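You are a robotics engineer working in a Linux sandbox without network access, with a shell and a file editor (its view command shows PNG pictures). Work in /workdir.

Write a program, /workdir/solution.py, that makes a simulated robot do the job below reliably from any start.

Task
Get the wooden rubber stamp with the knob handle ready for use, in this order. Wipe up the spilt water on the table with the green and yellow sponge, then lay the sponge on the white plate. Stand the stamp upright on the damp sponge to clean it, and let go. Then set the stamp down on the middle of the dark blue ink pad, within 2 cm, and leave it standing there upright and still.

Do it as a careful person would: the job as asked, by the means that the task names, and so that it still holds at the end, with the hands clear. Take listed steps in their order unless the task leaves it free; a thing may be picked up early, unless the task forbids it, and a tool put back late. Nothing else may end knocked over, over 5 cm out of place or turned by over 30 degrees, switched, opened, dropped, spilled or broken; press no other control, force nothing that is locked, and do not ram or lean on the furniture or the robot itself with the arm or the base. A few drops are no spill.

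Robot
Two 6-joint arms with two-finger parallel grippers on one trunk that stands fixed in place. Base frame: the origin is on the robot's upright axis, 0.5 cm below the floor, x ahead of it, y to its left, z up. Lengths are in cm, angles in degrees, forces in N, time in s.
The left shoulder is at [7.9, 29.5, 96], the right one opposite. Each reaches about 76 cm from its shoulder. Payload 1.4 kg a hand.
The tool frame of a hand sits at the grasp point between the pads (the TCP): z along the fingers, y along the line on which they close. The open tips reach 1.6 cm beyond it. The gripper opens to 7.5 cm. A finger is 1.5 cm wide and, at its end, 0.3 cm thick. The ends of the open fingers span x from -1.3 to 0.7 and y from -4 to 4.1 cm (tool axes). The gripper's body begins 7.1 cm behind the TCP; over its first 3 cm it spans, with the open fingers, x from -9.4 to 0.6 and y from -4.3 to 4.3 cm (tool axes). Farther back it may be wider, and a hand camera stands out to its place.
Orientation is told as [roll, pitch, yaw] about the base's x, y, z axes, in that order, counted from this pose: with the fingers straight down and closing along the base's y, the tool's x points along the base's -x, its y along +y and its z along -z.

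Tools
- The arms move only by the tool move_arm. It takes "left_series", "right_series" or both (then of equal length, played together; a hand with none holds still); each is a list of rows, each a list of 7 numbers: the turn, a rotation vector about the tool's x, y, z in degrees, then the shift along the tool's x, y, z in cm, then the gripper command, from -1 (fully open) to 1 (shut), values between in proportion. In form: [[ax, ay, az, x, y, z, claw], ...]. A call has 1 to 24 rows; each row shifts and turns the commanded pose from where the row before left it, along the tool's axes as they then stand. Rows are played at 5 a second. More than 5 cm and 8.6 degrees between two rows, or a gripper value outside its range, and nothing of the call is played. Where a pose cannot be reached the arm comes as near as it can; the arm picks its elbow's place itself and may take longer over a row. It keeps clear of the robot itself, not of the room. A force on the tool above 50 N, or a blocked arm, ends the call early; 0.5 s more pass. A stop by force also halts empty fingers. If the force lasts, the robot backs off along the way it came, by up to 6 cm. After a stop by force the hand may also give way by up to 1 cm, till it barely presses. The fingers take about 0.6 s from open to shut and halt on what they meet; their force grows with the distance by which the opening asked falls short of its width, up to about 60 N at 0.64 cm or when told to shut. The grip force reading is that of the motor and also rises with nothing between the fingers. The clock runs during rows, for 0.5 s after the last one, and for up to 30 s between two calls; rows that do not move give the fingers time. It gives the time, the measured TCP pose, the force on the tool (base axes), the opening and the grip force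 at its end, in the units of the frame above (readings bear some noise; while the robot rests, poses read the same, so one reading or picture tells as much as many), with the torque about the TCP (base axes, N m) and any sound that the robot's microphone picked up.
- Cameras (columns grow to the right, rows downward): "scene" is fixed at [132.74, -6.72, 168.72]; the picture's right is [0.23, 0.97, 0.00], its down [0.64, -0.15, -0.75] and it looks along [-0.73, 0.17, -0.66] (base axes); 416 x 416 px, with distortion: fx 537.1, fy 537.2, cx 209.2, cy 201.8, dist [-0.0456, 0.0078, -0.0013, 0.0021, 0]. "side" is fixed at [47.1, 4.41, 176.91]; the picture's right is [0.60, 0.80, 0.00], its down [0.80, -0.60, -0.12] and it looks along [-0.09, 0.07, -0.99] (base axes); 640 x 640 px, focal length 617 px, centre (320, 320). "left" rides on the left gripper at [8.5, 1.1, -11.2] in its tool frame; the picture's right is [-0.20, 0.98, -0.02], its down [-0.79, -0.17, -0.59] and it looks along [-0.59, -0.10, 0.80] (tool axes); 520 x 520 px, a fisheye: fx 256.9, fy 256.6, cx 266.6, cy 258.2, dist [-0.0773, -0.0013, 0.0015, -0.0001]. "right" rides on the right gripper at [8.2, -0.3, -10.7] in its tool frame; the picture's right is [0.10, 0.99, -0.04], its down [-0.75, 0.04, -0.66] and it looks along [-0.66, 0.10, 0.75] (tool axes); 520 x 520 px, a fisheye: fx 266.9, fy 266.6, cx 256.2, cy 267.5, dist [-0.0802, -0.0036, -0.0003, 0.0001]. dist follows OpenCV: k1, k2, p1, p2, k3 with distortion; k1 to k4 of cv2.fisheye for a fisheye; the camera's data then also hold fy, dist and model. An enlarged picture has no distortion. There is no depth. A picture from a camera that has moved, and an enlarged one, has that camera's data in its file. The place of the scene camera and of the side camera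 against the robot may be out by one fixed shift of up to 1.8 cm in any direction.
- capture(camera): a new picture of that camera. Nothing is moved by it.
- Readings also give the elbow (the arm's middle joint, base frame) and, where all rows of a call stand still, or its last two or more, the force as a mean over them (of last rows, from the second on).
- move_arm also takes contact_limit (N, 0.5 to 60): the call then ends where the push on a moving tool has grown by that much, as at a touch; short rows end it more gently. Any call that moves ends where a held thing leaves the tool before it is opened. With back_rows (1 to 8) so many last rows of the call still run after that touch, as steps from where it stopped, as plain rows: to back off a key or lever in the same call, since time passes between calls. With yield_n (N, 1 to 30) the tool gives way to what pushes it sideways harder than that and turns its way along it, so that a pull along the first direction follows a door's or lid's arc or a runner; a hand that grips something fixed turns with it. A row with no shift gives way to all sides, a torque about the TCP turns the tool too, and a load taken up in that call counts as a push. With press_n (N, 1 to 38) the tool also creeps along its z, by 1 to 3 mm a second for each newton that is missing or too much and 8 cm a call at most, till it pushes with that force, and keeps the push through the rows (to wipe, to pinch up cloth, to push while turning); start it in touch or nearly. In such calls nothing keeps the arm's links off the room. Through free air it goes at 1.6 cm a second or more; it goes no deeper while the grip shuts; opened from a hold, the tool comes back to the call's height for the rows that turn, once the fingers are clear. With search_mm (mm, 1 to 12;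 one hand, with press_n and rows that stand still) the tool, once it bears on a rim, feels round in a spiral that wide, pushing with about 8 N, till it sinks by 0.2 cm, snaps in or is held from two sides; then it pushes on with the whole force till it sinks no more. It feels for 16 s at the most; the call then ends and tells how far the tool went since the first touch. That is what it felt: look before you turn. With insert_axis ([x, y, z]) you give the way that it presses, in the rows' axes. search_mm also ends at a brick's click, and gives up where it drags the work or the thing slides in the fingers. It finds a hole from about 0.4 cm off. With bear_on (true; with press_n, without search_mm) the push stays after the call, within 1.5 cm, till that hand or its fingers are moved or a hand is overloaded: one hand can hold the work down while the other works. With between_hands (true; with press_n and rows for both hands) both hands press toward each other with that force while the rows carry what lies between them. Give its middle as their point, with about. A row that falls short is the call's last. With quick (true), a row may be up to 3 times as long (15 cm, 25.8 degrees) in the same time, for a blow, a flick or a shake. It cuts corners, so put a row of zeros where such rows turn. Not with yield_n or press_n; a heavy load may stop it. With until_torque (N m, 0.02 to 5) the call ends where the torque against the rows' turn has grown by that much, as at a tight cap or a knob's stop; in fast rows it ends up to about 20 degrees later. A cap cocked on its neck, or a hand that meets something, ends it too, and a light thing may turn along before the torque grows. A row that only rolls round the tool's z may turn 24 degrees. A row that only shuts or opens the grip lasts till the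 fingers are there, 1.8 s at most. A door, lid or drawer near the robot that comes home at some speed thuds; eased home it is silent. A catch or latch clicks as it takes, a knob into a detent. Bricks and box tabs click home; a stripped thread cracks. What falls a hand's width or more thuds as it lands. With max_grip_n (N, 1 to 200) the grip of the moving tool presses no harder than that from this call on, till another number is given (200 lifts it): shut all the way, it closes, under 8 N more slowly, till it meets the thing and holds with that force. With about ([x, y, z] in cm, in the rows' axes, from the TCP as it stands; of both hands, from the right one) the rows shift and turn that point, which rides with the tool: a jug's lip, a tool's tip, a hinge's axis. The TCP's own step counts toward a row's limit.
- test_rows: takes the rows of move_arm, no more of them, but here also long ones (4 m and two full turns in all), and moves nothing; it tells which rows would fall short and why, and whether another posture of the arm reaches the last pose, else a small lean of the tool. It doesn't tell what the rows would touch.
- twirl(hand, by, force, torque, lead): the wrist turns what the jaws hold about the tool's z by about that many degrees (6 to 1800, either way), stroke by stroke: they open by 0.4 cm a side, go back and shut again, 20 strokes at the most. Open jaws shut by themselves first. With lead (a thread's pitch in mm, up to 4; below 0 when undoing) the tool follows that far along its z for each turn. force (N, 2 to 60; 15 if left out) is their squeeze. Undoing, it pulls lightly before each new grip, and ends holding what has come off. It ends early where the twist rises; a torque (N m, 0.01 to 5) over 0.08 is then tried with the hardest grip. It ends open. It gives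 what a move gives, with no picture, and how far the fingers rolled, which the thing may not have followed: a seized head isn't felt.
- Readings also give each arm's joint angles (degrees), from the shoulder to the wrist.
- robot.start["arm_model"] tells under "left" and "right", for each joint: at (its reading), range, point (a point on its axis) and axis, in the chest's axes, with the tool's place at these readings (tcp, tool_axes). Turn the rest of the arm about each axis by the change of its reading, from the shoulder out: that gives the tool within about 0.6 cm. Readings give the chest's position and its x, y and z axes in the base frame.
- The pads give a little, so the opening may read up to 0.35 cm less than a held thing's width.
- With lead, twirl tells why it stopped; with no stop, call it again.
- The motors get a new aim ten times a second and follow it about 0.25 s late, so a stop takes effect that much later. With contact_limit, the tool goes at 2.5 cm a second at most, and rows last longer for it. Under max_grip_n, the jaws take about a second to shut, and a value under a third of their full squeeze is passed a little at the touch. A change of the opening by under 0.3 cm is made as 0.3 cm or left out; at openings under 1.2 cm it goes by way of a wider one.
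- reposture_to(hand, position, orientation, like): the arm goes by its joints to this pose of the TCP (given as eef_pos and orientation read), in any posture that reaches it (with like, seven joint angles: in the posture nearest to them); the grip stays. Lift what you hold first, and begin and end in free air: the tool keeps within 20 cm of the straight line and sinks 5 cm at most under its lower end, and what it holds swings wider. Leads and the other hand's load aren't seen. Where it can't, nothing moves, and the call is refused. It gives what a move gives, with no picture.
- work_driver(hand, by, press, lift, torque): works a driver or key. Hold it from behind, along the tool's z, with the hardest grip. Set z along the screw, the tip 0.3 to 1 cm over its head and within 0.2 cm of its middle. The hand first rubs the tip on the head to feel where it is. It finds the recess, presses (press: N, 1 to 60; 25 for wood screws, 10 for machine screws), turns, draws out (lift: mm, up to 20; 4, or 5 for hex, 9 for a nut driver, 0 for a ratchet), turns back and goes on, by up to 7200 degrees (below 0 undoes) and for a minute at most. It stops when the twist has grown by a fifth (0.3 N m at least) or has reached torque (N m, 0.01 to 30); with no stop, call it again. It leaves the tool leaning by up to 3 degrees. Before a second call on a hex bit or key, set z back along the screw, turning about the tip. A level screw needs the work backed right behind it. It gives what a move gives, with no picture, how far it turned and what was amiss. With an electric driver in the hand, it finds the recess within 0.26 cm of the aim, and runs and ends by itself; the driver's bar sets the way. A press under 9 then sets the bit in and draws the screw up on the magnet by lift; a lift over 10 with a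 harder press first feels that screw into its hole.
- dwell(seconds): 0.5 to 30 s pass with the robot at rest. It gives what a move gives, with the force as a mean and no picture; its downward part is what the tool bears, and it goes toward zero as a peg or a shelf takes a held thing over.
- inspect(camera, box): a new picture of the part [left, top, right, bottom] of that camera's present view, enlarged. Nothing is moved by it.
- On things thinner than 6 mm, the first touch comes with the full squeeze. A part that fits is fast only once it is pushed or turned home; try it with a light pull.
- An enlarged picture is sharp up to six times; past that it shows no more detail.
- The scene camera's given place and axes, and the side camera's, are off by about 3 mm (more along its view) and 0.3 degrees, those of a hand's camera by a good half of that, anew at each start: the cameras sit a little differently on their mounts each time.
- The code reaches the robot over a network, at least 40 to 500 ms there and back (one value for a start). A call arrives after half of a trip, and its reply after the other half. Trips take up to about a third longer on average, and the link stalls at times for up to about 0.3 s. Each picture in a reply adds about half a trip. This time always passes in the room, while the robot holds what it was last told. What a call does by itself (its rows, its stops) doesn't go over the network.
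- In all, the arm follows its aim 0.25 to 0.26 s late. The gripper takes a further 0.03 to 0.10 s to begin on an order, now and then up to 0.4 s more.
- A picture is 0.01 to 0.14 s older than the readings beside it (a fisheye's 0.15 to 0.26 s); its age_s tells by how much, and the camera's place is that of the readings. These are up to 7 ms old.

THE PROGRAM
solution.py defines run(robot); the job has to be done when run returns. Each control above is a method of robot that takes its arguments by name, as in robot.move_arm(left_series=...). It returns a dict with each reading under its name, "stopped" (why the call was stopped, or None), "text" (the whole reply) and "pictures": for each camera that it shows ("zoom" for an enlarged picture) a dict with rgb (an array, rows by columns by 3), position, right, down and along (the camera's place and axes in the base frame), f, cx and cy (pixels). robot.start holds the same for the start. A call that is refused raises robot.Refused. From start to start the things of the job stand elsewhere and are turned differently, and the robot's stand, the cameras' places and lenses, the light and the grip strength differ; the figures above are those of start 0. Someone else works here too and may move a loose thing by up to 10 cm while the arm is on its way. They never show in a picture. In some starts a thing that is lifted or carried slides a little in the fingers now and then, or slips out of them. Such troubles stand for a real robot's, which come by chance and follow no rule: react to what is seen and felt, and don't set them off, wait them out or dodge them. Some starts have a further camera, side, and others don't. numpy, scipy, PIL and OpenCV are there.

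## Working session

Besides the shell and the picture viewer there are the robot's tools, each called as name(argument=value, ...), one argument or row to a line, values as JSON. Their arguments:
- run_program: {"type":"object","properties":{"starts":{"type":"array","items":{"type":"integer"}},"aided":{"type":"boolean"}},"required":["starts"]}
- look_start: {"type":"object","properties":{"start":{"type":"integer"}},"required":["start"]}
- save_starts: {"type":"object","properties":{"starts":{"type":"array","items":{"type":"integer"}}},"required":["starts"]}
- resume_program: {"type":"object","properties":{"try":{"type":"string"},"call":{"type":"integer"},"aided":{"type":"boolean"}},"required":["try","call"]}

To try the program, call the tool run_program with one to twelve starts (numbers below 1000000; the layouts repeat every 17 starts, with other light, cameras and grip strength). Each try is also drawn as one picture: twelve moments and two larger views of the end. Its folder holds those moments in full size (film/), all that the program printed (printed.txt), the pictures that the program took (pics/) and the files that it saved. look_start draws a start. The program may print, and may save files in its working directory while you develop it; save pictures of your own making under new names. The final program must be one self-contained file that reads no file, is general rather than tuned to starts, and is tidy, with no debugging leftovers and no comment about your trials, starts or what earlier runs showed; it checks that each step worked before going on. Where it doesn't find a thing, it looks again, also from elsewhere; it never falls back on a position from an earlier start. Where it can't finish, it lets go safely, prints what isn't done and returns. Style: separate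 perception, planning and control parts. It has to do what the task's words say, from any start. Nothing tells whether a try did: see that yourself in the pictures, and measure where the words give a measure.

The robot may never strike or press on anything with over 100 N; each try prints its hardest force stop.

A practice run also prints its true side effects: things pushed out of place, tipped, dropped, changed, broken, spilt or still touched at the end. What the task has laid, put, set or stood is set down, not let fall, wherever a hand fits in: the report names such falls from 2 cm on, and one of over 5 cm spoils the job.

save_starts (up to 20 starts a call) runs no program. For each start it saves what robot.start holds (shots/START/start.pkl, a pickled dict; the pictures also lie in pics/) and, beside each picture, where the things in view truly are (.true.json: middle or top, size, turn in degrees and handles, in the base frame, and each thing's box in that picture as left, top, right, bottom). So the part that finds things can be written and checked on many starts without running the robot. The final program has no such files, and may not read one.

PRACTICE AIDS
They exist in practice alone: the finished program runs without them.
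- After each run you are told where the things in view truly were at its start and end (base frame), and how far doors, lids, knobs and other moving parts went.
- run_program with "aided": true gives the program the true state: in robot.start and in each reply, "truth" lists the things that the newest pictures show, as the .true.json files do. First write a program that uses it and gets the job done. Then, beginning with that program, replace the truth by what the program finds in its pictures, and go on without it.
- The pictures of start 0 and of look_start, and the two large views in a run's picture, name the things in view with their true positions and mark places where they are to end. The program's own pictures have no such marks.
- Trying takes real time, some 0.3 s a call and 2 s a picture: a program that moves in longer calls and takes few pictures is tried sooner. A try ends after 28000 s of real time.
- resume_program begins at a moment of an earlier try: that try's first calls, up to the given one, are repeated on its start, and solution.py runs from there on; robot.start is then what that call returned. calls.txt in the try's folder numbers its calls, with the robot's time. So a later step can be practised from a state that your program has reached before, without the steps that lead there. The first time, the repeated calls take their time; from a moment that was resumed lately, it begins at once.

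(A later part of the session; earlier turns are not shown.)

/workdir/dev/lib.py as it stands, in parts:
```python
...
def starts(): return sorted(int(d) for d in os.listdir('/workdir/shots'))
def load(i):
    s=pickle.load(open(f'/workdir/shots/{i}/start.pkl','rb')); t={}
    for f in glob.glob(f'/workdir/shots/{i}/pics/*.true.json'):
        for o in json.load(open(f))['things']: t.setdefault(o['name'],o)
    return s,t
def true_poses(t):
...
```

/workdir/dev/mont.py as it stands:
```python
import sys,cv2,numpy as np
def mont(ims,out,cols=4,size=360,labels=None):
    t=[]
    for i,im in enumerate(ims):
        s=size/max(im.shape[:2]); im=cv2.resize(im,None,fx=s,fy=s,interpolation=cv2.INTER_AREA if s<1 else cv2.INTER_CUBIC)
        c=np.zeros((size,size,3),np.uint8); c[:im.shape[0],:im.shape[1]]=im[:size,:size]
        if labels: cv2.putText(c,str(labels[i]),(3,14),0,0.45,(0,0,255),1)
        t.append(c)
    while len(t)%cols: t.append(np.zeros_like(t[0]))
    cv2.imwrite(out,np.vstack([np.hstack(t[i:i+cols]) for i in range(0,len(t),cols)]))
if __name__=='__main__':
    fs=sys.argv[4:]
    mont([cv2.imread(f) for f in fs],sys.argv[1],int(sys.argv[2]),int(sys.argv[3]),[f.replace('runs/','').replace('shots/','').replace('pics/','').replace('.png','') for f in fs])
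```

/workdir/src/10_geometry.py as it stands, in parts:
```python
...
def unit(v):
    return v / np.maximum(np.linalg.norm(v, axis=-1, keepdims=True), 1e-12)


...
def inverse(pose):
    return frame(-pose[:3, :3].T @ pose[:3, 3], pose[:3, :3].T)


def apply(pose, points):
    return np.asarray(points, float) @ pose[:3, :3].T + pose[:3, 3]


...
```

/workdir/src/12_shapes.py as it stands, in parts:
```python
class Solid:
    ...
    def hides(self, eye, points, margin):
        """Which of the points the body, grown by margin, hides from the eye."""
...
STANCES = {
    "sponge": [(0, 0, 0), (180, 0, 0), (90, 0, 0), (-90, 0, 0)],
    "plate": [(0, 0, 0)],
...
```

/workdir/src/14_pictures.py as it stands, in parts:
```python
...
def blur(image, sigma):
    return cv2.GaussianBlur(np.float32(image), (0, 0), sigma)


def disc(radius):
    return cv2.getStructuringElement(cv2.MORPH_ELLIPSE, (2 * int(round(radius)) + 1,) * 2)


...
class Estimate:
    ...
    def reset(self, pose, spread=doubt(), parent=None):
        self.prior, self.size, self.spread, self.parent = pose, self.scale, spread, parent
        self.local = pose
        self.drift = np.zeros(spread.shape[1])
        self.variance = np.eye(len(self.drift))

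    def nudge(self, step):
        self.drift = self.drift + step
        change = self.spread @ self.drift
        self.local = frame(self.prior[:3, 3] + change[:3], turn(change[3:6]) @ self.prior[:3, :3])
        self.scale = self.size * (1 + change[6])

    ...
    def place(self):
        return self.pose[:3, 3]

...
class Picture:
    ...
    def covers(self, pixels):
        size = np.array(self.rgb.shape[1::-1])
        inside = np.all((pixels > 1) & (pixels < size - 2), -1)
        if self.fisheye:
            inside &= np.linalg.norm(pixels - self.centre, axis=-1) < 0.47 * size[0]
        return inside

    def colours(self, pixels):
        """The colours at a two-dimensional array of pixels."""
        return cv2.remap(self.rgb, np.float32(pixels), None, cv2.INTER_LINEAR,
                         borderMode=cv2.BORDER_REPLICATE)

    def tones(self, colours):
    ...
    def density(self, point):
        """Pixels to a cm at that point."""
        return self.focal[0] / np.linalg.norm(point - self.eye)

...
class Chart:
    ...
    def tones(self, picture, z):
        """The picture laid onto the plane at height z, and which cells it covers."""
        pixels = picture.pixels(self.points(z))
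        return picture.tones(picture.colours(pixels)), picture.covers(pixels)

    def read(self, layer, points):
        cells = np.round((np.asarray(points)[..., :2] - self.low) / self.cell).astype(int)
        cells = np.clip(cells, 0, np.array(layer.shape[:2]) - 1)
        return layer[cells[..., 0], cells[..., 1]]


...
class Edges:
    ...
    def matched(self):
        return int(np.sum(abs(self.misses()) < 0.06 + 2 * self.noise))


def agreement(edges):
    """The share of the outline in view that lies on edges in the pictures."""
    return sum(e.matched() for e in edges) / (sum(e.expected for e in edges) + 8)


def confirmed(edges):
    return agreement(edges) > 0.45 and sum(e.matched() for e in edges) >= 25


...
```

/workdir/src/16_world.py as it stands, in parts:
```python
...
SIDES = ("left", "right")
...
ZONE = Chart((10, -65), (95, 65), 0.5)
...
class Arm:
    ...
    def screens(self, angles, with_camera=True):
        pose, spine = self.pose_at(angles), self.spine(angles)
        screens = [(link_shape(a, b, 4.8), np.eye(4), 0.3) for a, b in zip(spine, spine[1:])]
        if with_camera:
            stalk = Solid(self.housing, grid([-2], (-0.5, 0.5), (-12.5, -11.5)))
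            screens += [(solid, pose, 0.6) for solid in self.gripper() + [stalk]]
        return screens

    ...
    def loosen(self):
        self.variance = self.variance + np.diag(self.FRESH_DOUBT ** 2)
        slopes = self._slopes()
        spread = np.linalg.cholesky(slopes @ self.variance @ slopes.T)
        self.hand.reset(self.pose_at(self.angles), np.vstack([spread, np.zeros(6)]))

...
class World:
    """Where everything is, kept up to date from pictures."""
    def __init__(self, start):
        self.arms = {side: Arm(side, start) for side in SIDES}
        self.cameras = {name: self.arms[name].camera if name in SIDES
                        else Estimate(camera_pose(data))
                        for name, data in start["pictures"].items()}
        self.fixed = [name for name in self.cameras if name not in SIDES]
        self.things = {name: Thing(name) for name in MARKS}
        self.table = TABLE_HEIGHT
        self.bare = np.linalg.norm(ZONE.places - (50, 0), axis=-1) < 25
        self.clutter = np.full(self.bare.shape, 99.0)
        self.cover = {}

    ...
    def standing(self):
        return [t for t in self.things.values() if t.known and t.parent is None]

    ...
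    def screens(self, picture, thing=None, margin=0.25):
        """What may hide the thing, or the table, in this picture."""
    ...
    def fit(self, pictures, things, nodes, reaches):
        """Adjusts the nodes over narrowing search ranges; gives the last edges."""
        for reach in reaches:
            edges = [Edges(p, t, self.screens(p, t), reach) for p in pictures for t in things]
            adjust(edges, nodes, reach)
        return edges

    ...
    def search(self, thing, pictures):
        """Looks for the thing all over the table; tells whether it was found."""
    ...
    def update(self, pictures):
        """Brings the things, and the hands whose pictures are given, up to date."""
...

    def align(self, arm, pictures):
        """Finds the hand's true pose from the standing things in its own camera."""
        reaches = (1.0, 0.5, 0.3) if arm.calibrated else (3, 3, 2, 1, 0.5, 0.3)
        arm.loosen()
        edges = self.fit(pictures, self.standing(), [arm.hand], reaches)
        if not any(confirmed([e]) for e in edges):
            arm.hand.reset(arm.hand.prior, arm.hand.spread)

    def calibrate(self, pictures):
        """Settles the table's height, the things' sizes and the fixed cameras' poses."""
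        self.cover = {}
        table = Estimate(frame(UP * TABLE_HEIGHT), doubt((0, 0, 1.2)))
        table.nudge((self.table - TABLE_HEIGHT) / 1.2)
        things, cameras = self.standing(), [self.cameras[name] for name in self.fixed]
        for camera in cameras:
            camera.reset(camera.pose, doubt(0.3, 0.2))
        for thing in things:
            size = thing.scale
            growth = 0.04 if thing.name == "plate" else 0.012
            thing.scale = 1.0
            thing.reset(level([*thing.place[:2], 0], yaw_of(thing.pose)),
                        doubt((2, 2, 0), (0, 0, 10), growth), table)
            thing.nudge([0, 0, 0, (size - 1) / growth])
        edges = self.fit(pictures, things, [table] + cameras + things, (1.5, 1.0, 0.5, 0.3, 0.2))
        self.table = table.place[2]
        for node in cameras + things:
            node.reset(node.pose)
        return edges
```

```bash
cd /workdir; python3 - <<'EOF'
p='src/16_world.py'; s=open(p).read()
a=s.index("    def align("); b=s.index("    def calibrate(")
s=s[:a]+'''    def align(self, arm, pictures):
        """Finds the hand's true pose from the standing things in its own camera."""
        reaches = (1.0, 0.5, 0.3) if arm.calibrated else (3, 2, 1, 0.5, 0.3)
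        arm.loosen()
        hand, trials = arm.hand, [(0, np.zeros(6))]
        for swing in [(0, 0, 0), *product((-1.2, 1.2), repeat=3)]:
            hand.nudge(np.r_[0, 0, 0, swing] - hand.drift)
            edges = self.fit(pictures, self.standing(), [hand], reaches)
            trials.append((sum(e.matched() for e in edges if confirmed([e])), hand.drift))
            if agreement(edges) > 0.7:
                break
        hand.reset(hand.prior, hand.spread)
        hand.nudge(max(trials, key=lambda trial: trial[0])[1])

'''+s[b:]
s=s.rstrip('\n')+'''

    def survey(self, pictures, chart):
        """For each picture and cell: how much bluer than the wood around it the table looks.

        Cells that a picture doesn't show are NaN.
        """
        points, layers = chart.points(self.table), []
        for picture in pictures:
            tones, shown = chart.tones(picture, self.table)
            for solid, pose, margin in self.screens(picture, margin=0.5):
                back = inverse(pose)
                shown[shown] = ~solid.hides(apply(back, picture.eye), apply(back, points[shown]),
                                            margin)
            blue = local_mean(tones[..., 2] - tones[..., 1], shown, 0.25 / chart.cell)
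            wood = shown & (abs(blue + 0.02) < 0.1) & (tones[..., 0] > -0.9)
            for _ in range(3):
                excess = blue - local_mean(blue, wood, 3 / chart.cell)
                wood &= excess < 0.025
            layers.append(np.where(shown, excess, np.nan))
        return np.ma.masked_invalid(layers)

    def map_table(self, pictures):
        """Finds the bare table and the clutter on it; gives the points of the spilt water."""
        layers = self.survey(pictures, ZONE)
        water = puddles(layers.mean(0), ZONE.cell)
        bare = (abs(layers).min(0) < 0.05).filled(False) | grown(water, 2)
        bare = cv2.morphologyEx(np.uint8(bare), cv2.MORPH_OPEN, disc(2))
        _, labels = cv2.connectedComponents(bare)
        self.bare = labels == np.bincount(labels.ravel(), bare.ravel()).argmax()
        corners = cv2.convexHull(cv2.findNonZero(np.uint8(self.bare)))
        top = cv2.fillConvexPoly(np.zeros_like(bare), corners, 1)
        self.inland = cv2.distanceTransform(top, cv2.DIST_L2, 5) * ZONE.cell
        clutter = (self.inland > 1) & ~self.bare & (abs(layers).min(0) > 0.08).filled(False)
        clutter = cv2.morphologyEx(np.uint8(clutter), cv2.MORPH_OPEN, disc(3))
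        self.clutter = np.minimum(cv2.distanceTransform(1 - clutter, cv2.DIST_L2, 5), 200) * ZONE.cell
        return ZONE.points(self.table)[water]


def local_mean(values, valid, sigma):
    return blur(values * valid, sigma) / (blur(valid, sigma) + 1e-3)


def grown(mask, radius):
    return cv2.dilate(np.uint8(mask), disc(radius)) > 0


def puddles(excess, cell):
    """The best patch that is a little bluer than the wood all round it, as water is."""
    known, excess = ~np.ma.getmaskarray(excess), excess.filled(0)
    wet = cv2.morphologyEx(np.uint8(excess > 0.035), cv2.MORPH_OPEN, disc(1 / cell))
    count, labels = cv2.connectedComponents(wet)
    best, best_score = np.zeros(wet.shape, bool), 0
    for label in range(1, count):
        patch = labels == label
        area = patch.sum() * cell ** 2
        if not 5 < area < 200:
            continue
        shore = grown(patch, 1.5 / cell) & ~grown(patch, 0.5 / cell)
        if known[shore].mean() < 0.5:
            continue
        tint = np.median(excess[patch])
        contrast = tint - np.percentile(abs(excess[shore & known]), 85)
        score = min(contrast, 0.08) * min(area, 25) * known[shore].mean()
        if tint < 0.2 and contrast > 0.03 and score > best_score:
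            best, best_score = patch, score
    return best


'''
s=s.replace("        self.clutter = np.full(self.bare.shape, 99.0)\n","        self.clutter = np.full(self.bare.shape, 99.0)  # distance from other things on the table\n        self.inland = np.full(self.bare.shape, 99.0)  # distance from the table's edge\n")
open(p,'w').write(s)
p='src/14_pictures.py'; s=open(p).read()
s=s.replace('''    def colours(self, pixels):
        """The colours at a two-dimensional array of pixels."""
        return cv2.remap(self.rgb, np.float32(pixels), None, cv2.INTER_LINEAR,
                         borderMode=cv2.BORDER_REPLICATE)
''','''    def colours(self, pixels, sigma=0):
        """The colours at a two-dimensional array of pixels."""
        return cv2.remap(blur(self.rgb, sigma) if sigma else self.rgb, np.float32(pixels), None,
                         cv2.INTER_LINEAR, borderMode=cv2.BORDER_REPLICATE)
''').replace('''        pixels = picture.pixels(self.points(z))
        return picture.tones(picture.colours(pixels)), picture.covers(pixels)
''','''        points = self.points(z)
        pixels = picture.pixels(points)
        sigma = 0.25 * self.cell * picture.density(points.mean((0, 1)))
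        return picture.tones(picture.colours(pixels, sigma)), picture.covers(pixels)
''')
open(p,'w').write(s)
p='src/12_shapes.py'; s=open(p).read()
s=s.replace('[(0, 0, 0), (180, 0, 0), (90, 0, 0), (-90, 0, 0)]','[(0, 0, 0), (180, 0, 0)]')
open(p,'w').write(s)
EOF
cat > dev/t6.py <<'EOF'
from lib import *
def build(i,noside=True):
    s,t=load(i)
    if noside: del s['pictures']['side']
    W=World(s); P={c:W.picture(c,d) for c,d in s['pictures'].items()}
    for th in W.things.values(): any(W.search(th,[P[c]]) for c in W.fixed)
    W.calibrate([P[c] for c in W.fixed]); E=W.update(list(P.values()))
    return W,P,E,t
if __name__=='__main__':
  ims=[];lab=[]
  for i in ([int(a) for a in sys.argv[2:]] or sorted(starts(),key=lambda i:i%17)):
    W,P,E,t=build(i,sys.argv[1]=='n'); t0=time.time(); w=W.map_table(list(P.values())); TP=true_poses(t); m=W.things['pad'].place-TP['pad'][:3,3]
    ag=[agreement([e for e in E if e.picture is P[c]]) for c in SIDES]
    print(i%17,i,(w.mean(0)-m)[:2].round(1) if len(w) else None,len(w)/4,'' if min(ag)>.7 else ag,end=' | ')
    if i<18:
        L=W.survey(list(P.values()),ZONE).mean(0); im=cv2.applyColorMap(np.clip(128+L.filled(0)*900,0,255).astype(np.uint8),cv2.COLORMAP_JET); im[L.mask]=0
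        im[W.clutter==0]=(255,0,255); im[(W.inland>0)&(W.inland<.8)]=255; ims.append(im); lab.append(i)
  print(time.time()-t0)
  cv2.imwrite('/workdir/pics/m.png',np.vstack([np.hstack(ims[k:k+6]) for k in (0,6,12)]))
EOF
cd dev; python3 t6.py n
```

```text
0 0 [27.2 22. ] 36.75  | 0 17 [27.  21.7] 38.0  | 0 34 [27.1 21.5] 38.0  | 1 1 [30.1 21.2] 33.25  | 1 18 [30.1 21.1] 35.25  | 1 35 [30.1 21.4] 33.75  | 2 2 [ 91.2 -58.4] 70.5  | 2 19 [68.1 53.7] 93.5  | 2 36 [31.  20.2] 39.0  | 3 3 [77.3 42.2] 150.25  | 3 20 [32.6 18.6] 36.0  | 3 37 [32.5 18.6] 36.75  | 4 4 [70.9 55.4] 135.25  | 4 21 [30.9 21.9] 36.75  | 4 38 [69.4 55.2] 121.5  | 5 5 [28.2 22.3] 34.0  | 5 22 [28.2 22.7] 36.75  | 5 39 [65.2 58.8] 116.75  | 6 6 [24.4 16.4] 38.5  | 6 23 [24.1 16.5] 36.5  | 6 40 [24.1 16.3] 38.75  | 7 7 [25.8 18. ] 34.5  | 7 24 [25.9 18.1] 35.75  | 7 41 [26.1 18.1] 39.25  | 7 900004 [26.  17.9] 36.5  | 8 8 [28.6 18.8] 37.75  | 8 25 [28.5 18.8] 36.5  | 8 42 [68.2 53.1] 109.25  | 8 900005 [28.8 18.9] 37.5  | 9 9 [32.6 18.1] 39.0  | 9 26 [32.3 17.9] 36.0  | 9 43 [32.5 18.1] 33.5  | 9 900006 [ 90.5 -55.8] 118.5  | 10 10 [26.2 20.6] 35.75  | 10 27 [26.4 20.6] 35.75  | 10 44 [26.4 20.6] 35.5  | 10 900007 [26.3 20.7] 34.5  | 11 11 [23.4 19.1] 36.5  | 11 28 [23.4 19.1] 37.25  | 11 45 [23.5 19.4] 34.25  | 12 12 [27.5 23.1] 35.25  | 12 29 [27.4 22.8] 33.0  | 12 46 [27.5 22.8] 35.25  | 13 13 [35.5 19.2] 39.5  | 13 30 [35.6 19.2] 34.75  | 13 47 [35.6 19.1] 36.25  | 14 14 [26.4 20.8] 36.75  | 14 31 [26.2 20.9] 38.25  | 14 48 [64.9 56.4] 108.0  | 14 500001 [26.1 20.9] 34.75  | 15 15 [ 20.  -59.3] 30.5  | 15 32 [ 44.3 -44.6] 52.75  | 15 49 [ 20.8 -58.5] 35.75  | 15 66 [ 20.5 -58.8] 28.75  | 15 83 [ 61.7 -63.1] 24.25  | 15 500002 [ 44.8 -44.3] 62.5  | 16 16 [69.4 55.7] 118.75  | 16 33 [69.1 55.7] 110.75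  | 16 50 [68.8 55.7] 112.0  | 16 500003 [69.4 55.5] 103.75  | 0.4969792366027832
```

View /workdir/pics/m.png

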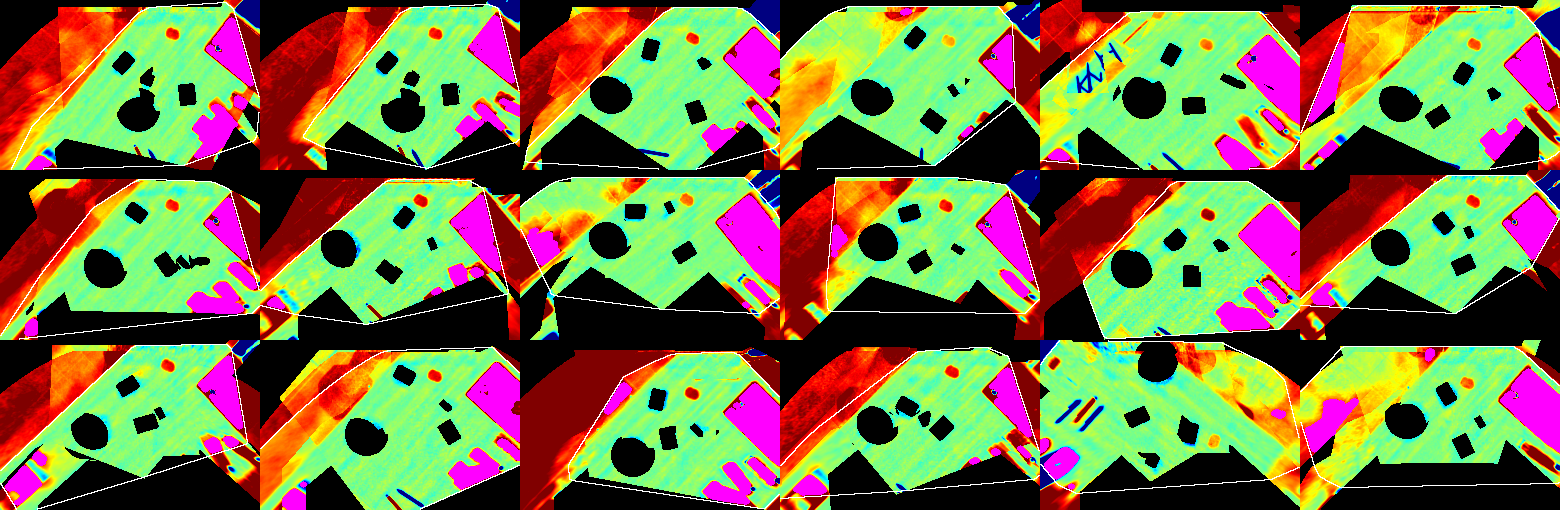

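```bash
cd /workdir; python3 - <<'EOF'
p='src/16_world.py'; s=open(p).read()
a=s.index("    def survey(")
s=s[:a]+'''    def marks(self, pictures, chart):
        """For each picture and cell: the table's tone against that of the wood around it.

        Cells that a picture doesn't show are masked.
        """
        points, layers = chart.points(self.table), []
        for picture in pictures:
            tones, shown = chart.tones(picture, self.table)
            shown &= unit(picture.eye - points)[..., 2] > 0.35
            for solid, pose, margin in self.screens(picture, margin=0.5):
                back = inverse(pose)
                shown[shown] = ~solid.hides(apply(back, picture.eye), apply(back, points[shown]),
                                            margin)
            tones = local_mean(tones, shown, 0.2 / chart.cell)
            wood = shown & (abs(tint(tones) + 0.02) < 0.1) & (tones[..., 0] > -0.9)
            for _ in range(3):
                excess = tones - local_mean(tones, wood, 3 / chart.cell)
                wood &= tint(excess) < 0.025
            layers.append(np.where(shown[..., None], excess, np.nan))
        return np.ma.masked_invalid(layers)

    def map_table(self, pictures):
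        """Finds the bare table round the things; gives the points of the spilt water on it."""
        layers = self.marks(pictures, ZONE)
        places = np.array([t.place[:2] for t in self.standing()])
        remoteness = np.linalg.norm(ZONE.places - places.mean(0), axis=-1)
        water = find_puddle(layers.mean(0), ZONE.cell, np.exp(-(remoteness / 50) ** 2))
        foreign = (abs(tint(layers)).min(0) > 0.07).filled(False) & ~grown(water, 3)
        foreign = cv2.morphologyEx(np.uint8(foreign), cv2.MORPH_OPEN, disc(1))
        self.clutter = distance_from(foreign) * ZONE.cell
        corners = (np.vstack([places, ZONE.places[water]]) - ZONE.low)[:, ::-1] / ZONE.cell
        among = cv2.fillConvexPoly(0 * foreign, cv2.convexHull(np.int32(corners)), 1)
        self.outside = distance_from(among) * ZONE.cell
        self.bare = (self.outside < 14) & (self.clutter > 2) & ~water
        return ZONE.points(self.table)[water]


def tint(tones):
    """Water makes the wood bluer and less red, whatever the light."""
    return tones[..., 2] - tones[..., 1]


def local_mean(values, valid, sigma):
    return blur(values * valid[..., None], sigma) / (blur(valid, sigma)[..., None] + 1e-3)


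def grown(mask, radius):
    return cv2.dilate(np.uint8(mask), disc(radius)) > 0


def distance_from(mask):
    return np.minimum(cv2.distanceTransform(np.uint8(mask == 0), cv2.DIST_L2, 5), 500)


def find_puddle(excess, cell, likelihood):
    """The best round patch that is a little bluer than the wood around it, and no lighter."""
    known, excess = ~np.ma.getmaskarray(excess)[..., 0], excess.filled(0)
    wet = cv2.morphologyEx(np.uint8(tint(excess) > 0.035), cv2.MORPH_OPEN, disc(1 / cell))
    count, labels = cv2.connectedComponents(wet)
    best, best_score = np.zeros(wet.shape, bool), 0
    for label in range(1, count):
        patch = labels == label
        area = patch.sum() * cell ** 2
        if not 8 < area < 150:
            continue
        shore = grown(patch, 1.5 / cell) & ~grown(patch, 0.5 / cell)
        if known[shore].mean() < 0.5:
            continue
        tone = np.median(excess[patch], 0) - np.median(excess[shore & known], 0)
        contrast = tint(tone) - np.percentile(abs(tint(excess[shore & known])), 85)
        narrow, wide = np.sqrt(np.linalg.eigvalsh(np.cov(np.nonzero(patch))))
        score = min(contrast, 0.06) * min(area, 25) * known[shore].mean() * likelihood[patch].mean()
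        STAT.append([*ZONE.places[patch].mean(0),area,*tone,-tone[1]/tint(tone),contrast,wide/narrow,excess[patch][:,0].std(),score])
        if tint(tone) < 0.2 and contrast > 0.03 and score > best_score:
            best, best_score = patch, score
    return best


'''
s=s.replace("        self.inland = np.full(self.bare.shape, 99.0)  # distance from the table's edge\n","        self.outside = np.zeros(self.bare.shape)  # distance from the area among the things\n").replace("# distance from other things on the table","# distance from what isn't bare table")
open(p,'w').write(s)
EOF
cat > dev/t7.py <<'EOF'
import lib
from t6 import *
PUD={0:(27.1,21.7),1:(30.1,21.2),2:(31,20.2),3:(32.6,18.6),4:(30.9,21.9),5:(28.2,22.5),6:(24.2,16.4),7:(26,18),8:(28.6,18.8),9:(32.5,18),10:(26.3,20.6),11:(23.4,19.2),12:(27.5,22.9),13:(35.6,19.2),14:(26.2,20.9),15:(59,19),16:(32,19)}
good=[];bad=[]
for i in starts():
    W,P,E,t=build(i,True); lib.STAT=[]; w=W.map_table(list(P.values())); n=0
    for c in lib.STAT:
        if np.linalg.norm(np.array(c[:2])-PUD[i%17])<6: good.append(c); n+=1
        elif c[7]>0.02: bad.append([i]+c)
    if n!=1: print('miss',i,n)
print('x y area light red blue ratio contrast elong std score'); print(np.percentile(good,[0,10,50,90,100],axis=0)); bad=np.array(bad); print(len(bad)); print(bad[np.argsort(-bad[:,-1])][:32])
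EOF
cd dev; python3 t7.py
```

```text
x y area light red blue ratio contrast elong std score
[[22.62 15.15 17.25 -0.26 -0.06  0.01  0.24  0.    1.03  0.01  0.06]
 [24.92 17.36 31.88 -0.17 -0.04  0.03  0.31  0.05  1.26  0.02  0.9 ]
 [28.82 20.2  35.12 -0.1  -0.04  0.05  0.4   0.08  1.3   0.05  1.12]
 [38.62 21.96 38.02  0.   -0.03  0.07  0.57  0.1   1.35  0.06  1.21]
 [61.42 22.92 39.5   0.11 -0.02  0.09  0.69  0.11  1.39  0.08  1.27]]
109
[[    83.       43.18    -44.19     37.5      -0.3      -0.07      0.18      0.29      0.23      5.47      0.2       0.84]
 [500002.       46.26    -44.12     59.5      -0.13     -0.03      0.07      0.31      0.07      3.12      0.25      0.83]
 [    15.       45.21    -43.18     45.25     -0.25     -0.04      0.11      0.26      0.12      4.85      0.2       0.83]
 [    49.       47.21    -44.08     48.25     -0.18     -0.03      0.08      0.25      0.08      4.45      0.24      0.83]
 [    32.       43.42    -45.61     50.       -0.2      -0.04      0.11      0.24      0.12      4.03      0.2       0.82]
 [    66.       45.89    -43.66     48.       -0.2      -0.04      0.1       0.28      0.1       4.51      0.25      0.82]
 [     3.       75.43     39.64    117.5       0.27     -0.03      0.1       0.25      0.12      2.97      0.2       0.77]
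 [    21.       80.37     28.81     82.25     -0.28     -0.16      0.16      0.49      0.29      1.41      0.33      0.7 ]
 [500002.       79.54    -16.32     25.75      0.4      -0.02      0.11      0.18      0.11      1.38      0.14      0.69]
 [    32.       77.75    -17.1      37.25      0.35     -0.04      0.13      0.22      0.15      1.68      0.25      0.68]
 [    83.       79.78    -13.97     53.5       0.25     -0.02      0.1       0.19      0.1       1.48      0.19      0.68]
 [    83.       72.73    -24.47     55.75     -0.31     -0.16      0.14      0.53      0.27      2.07      0.17      0.67]
 [    44.       68.61     35.3      71.5       0.36     -0.05      0.12      0.28      0.14      1.78      0.21      0.64]
 [    20.       69.81     35.97     45.25      0.39     -0.04      0.14      0.21      0.16      1.21      0.18      0.64]
 [    32.       72.29    -32.57    141.25     -0.24     -0.09      0.15      0.38      0.22      2.63      0.29      0.61]
 [     6.       70.87     22.29     24.5      -0.31     -0.17      0.17      0.49      0.32      2.48      0.13      0.61]
 [    38.       68.03     54.71    114.25     -0.44     -0.03      0.11      0.19      0.1       2.44      0.34      0.61]
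 [    23.       59.08     34.15     46.75      0.18     -0.02      0.1       0.17      0.1       1.68      0.17      0.61]
 [500002.       74.69    -27.58     83.25     -0.38     -0.12      0.1       0.56      0.21      1.16      0.14      0.6 ]
 [    40.       61.02     34.49     61.75      0.44     -0.04      0.08      0.34      0.1       2.41      0.23      0.6 ]
 [     3.       69.79     50.69     87.75     -0.54     -0.04      0.13      0.24      0.13      2.85      0.35      0.6 ]
 [    44.       74.75     26.35     76.25     -0.27     -0.17      0.15      0.53      0.29      1.65      0.29      0.6 ]
 [    31.       74.38     30.14     42.       -0.31     -0.17      0.21      0.46      0.35      1.99      0.11      0.58]
 [     2.       76.14     27.79     28.5      -0.28     -0.17      0.14      0.55      0.3       3.18      0.12      0.58]
 [    43.       81.12     27.31     90.25     -0.33     -0.14      0.14      0.5       0.26      1.43      0.25      0.58]
 [    26.       71.35     40.34     72.5       0.52     -0.04      0.11      0.27      0.14      1.3       0.31      0.57]
 [500001.       71.79     28.61     40.5      -0.37     -0.16      0.16      0.5       0.31      2.09      0.09      0.57]
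 [    33.       69.97     55.61    107.5      -0.42     -0.03      0.16      0.17      0.17      3.11      0.26      0.56]
 [    43.       72.35     39.39     52.25      0.5      -0.04      0.13      0.25      0.14      1.14      0.25      0.56]
 [    26.       79.29     28.67    109.       -0.36     -0.11      0.14      0.44      0.23      1.86      0.32      0.55]
 [     4.       66.98     51.52     57.5      -0.55     -0.03      0.11      0.22      0.11      1.66      0.29      0.55]
 [    37.       66.11     47.65     55.25     -0.6      -0.05      0.15      0.23      0.18      1.15      0.44      0.54]]
```

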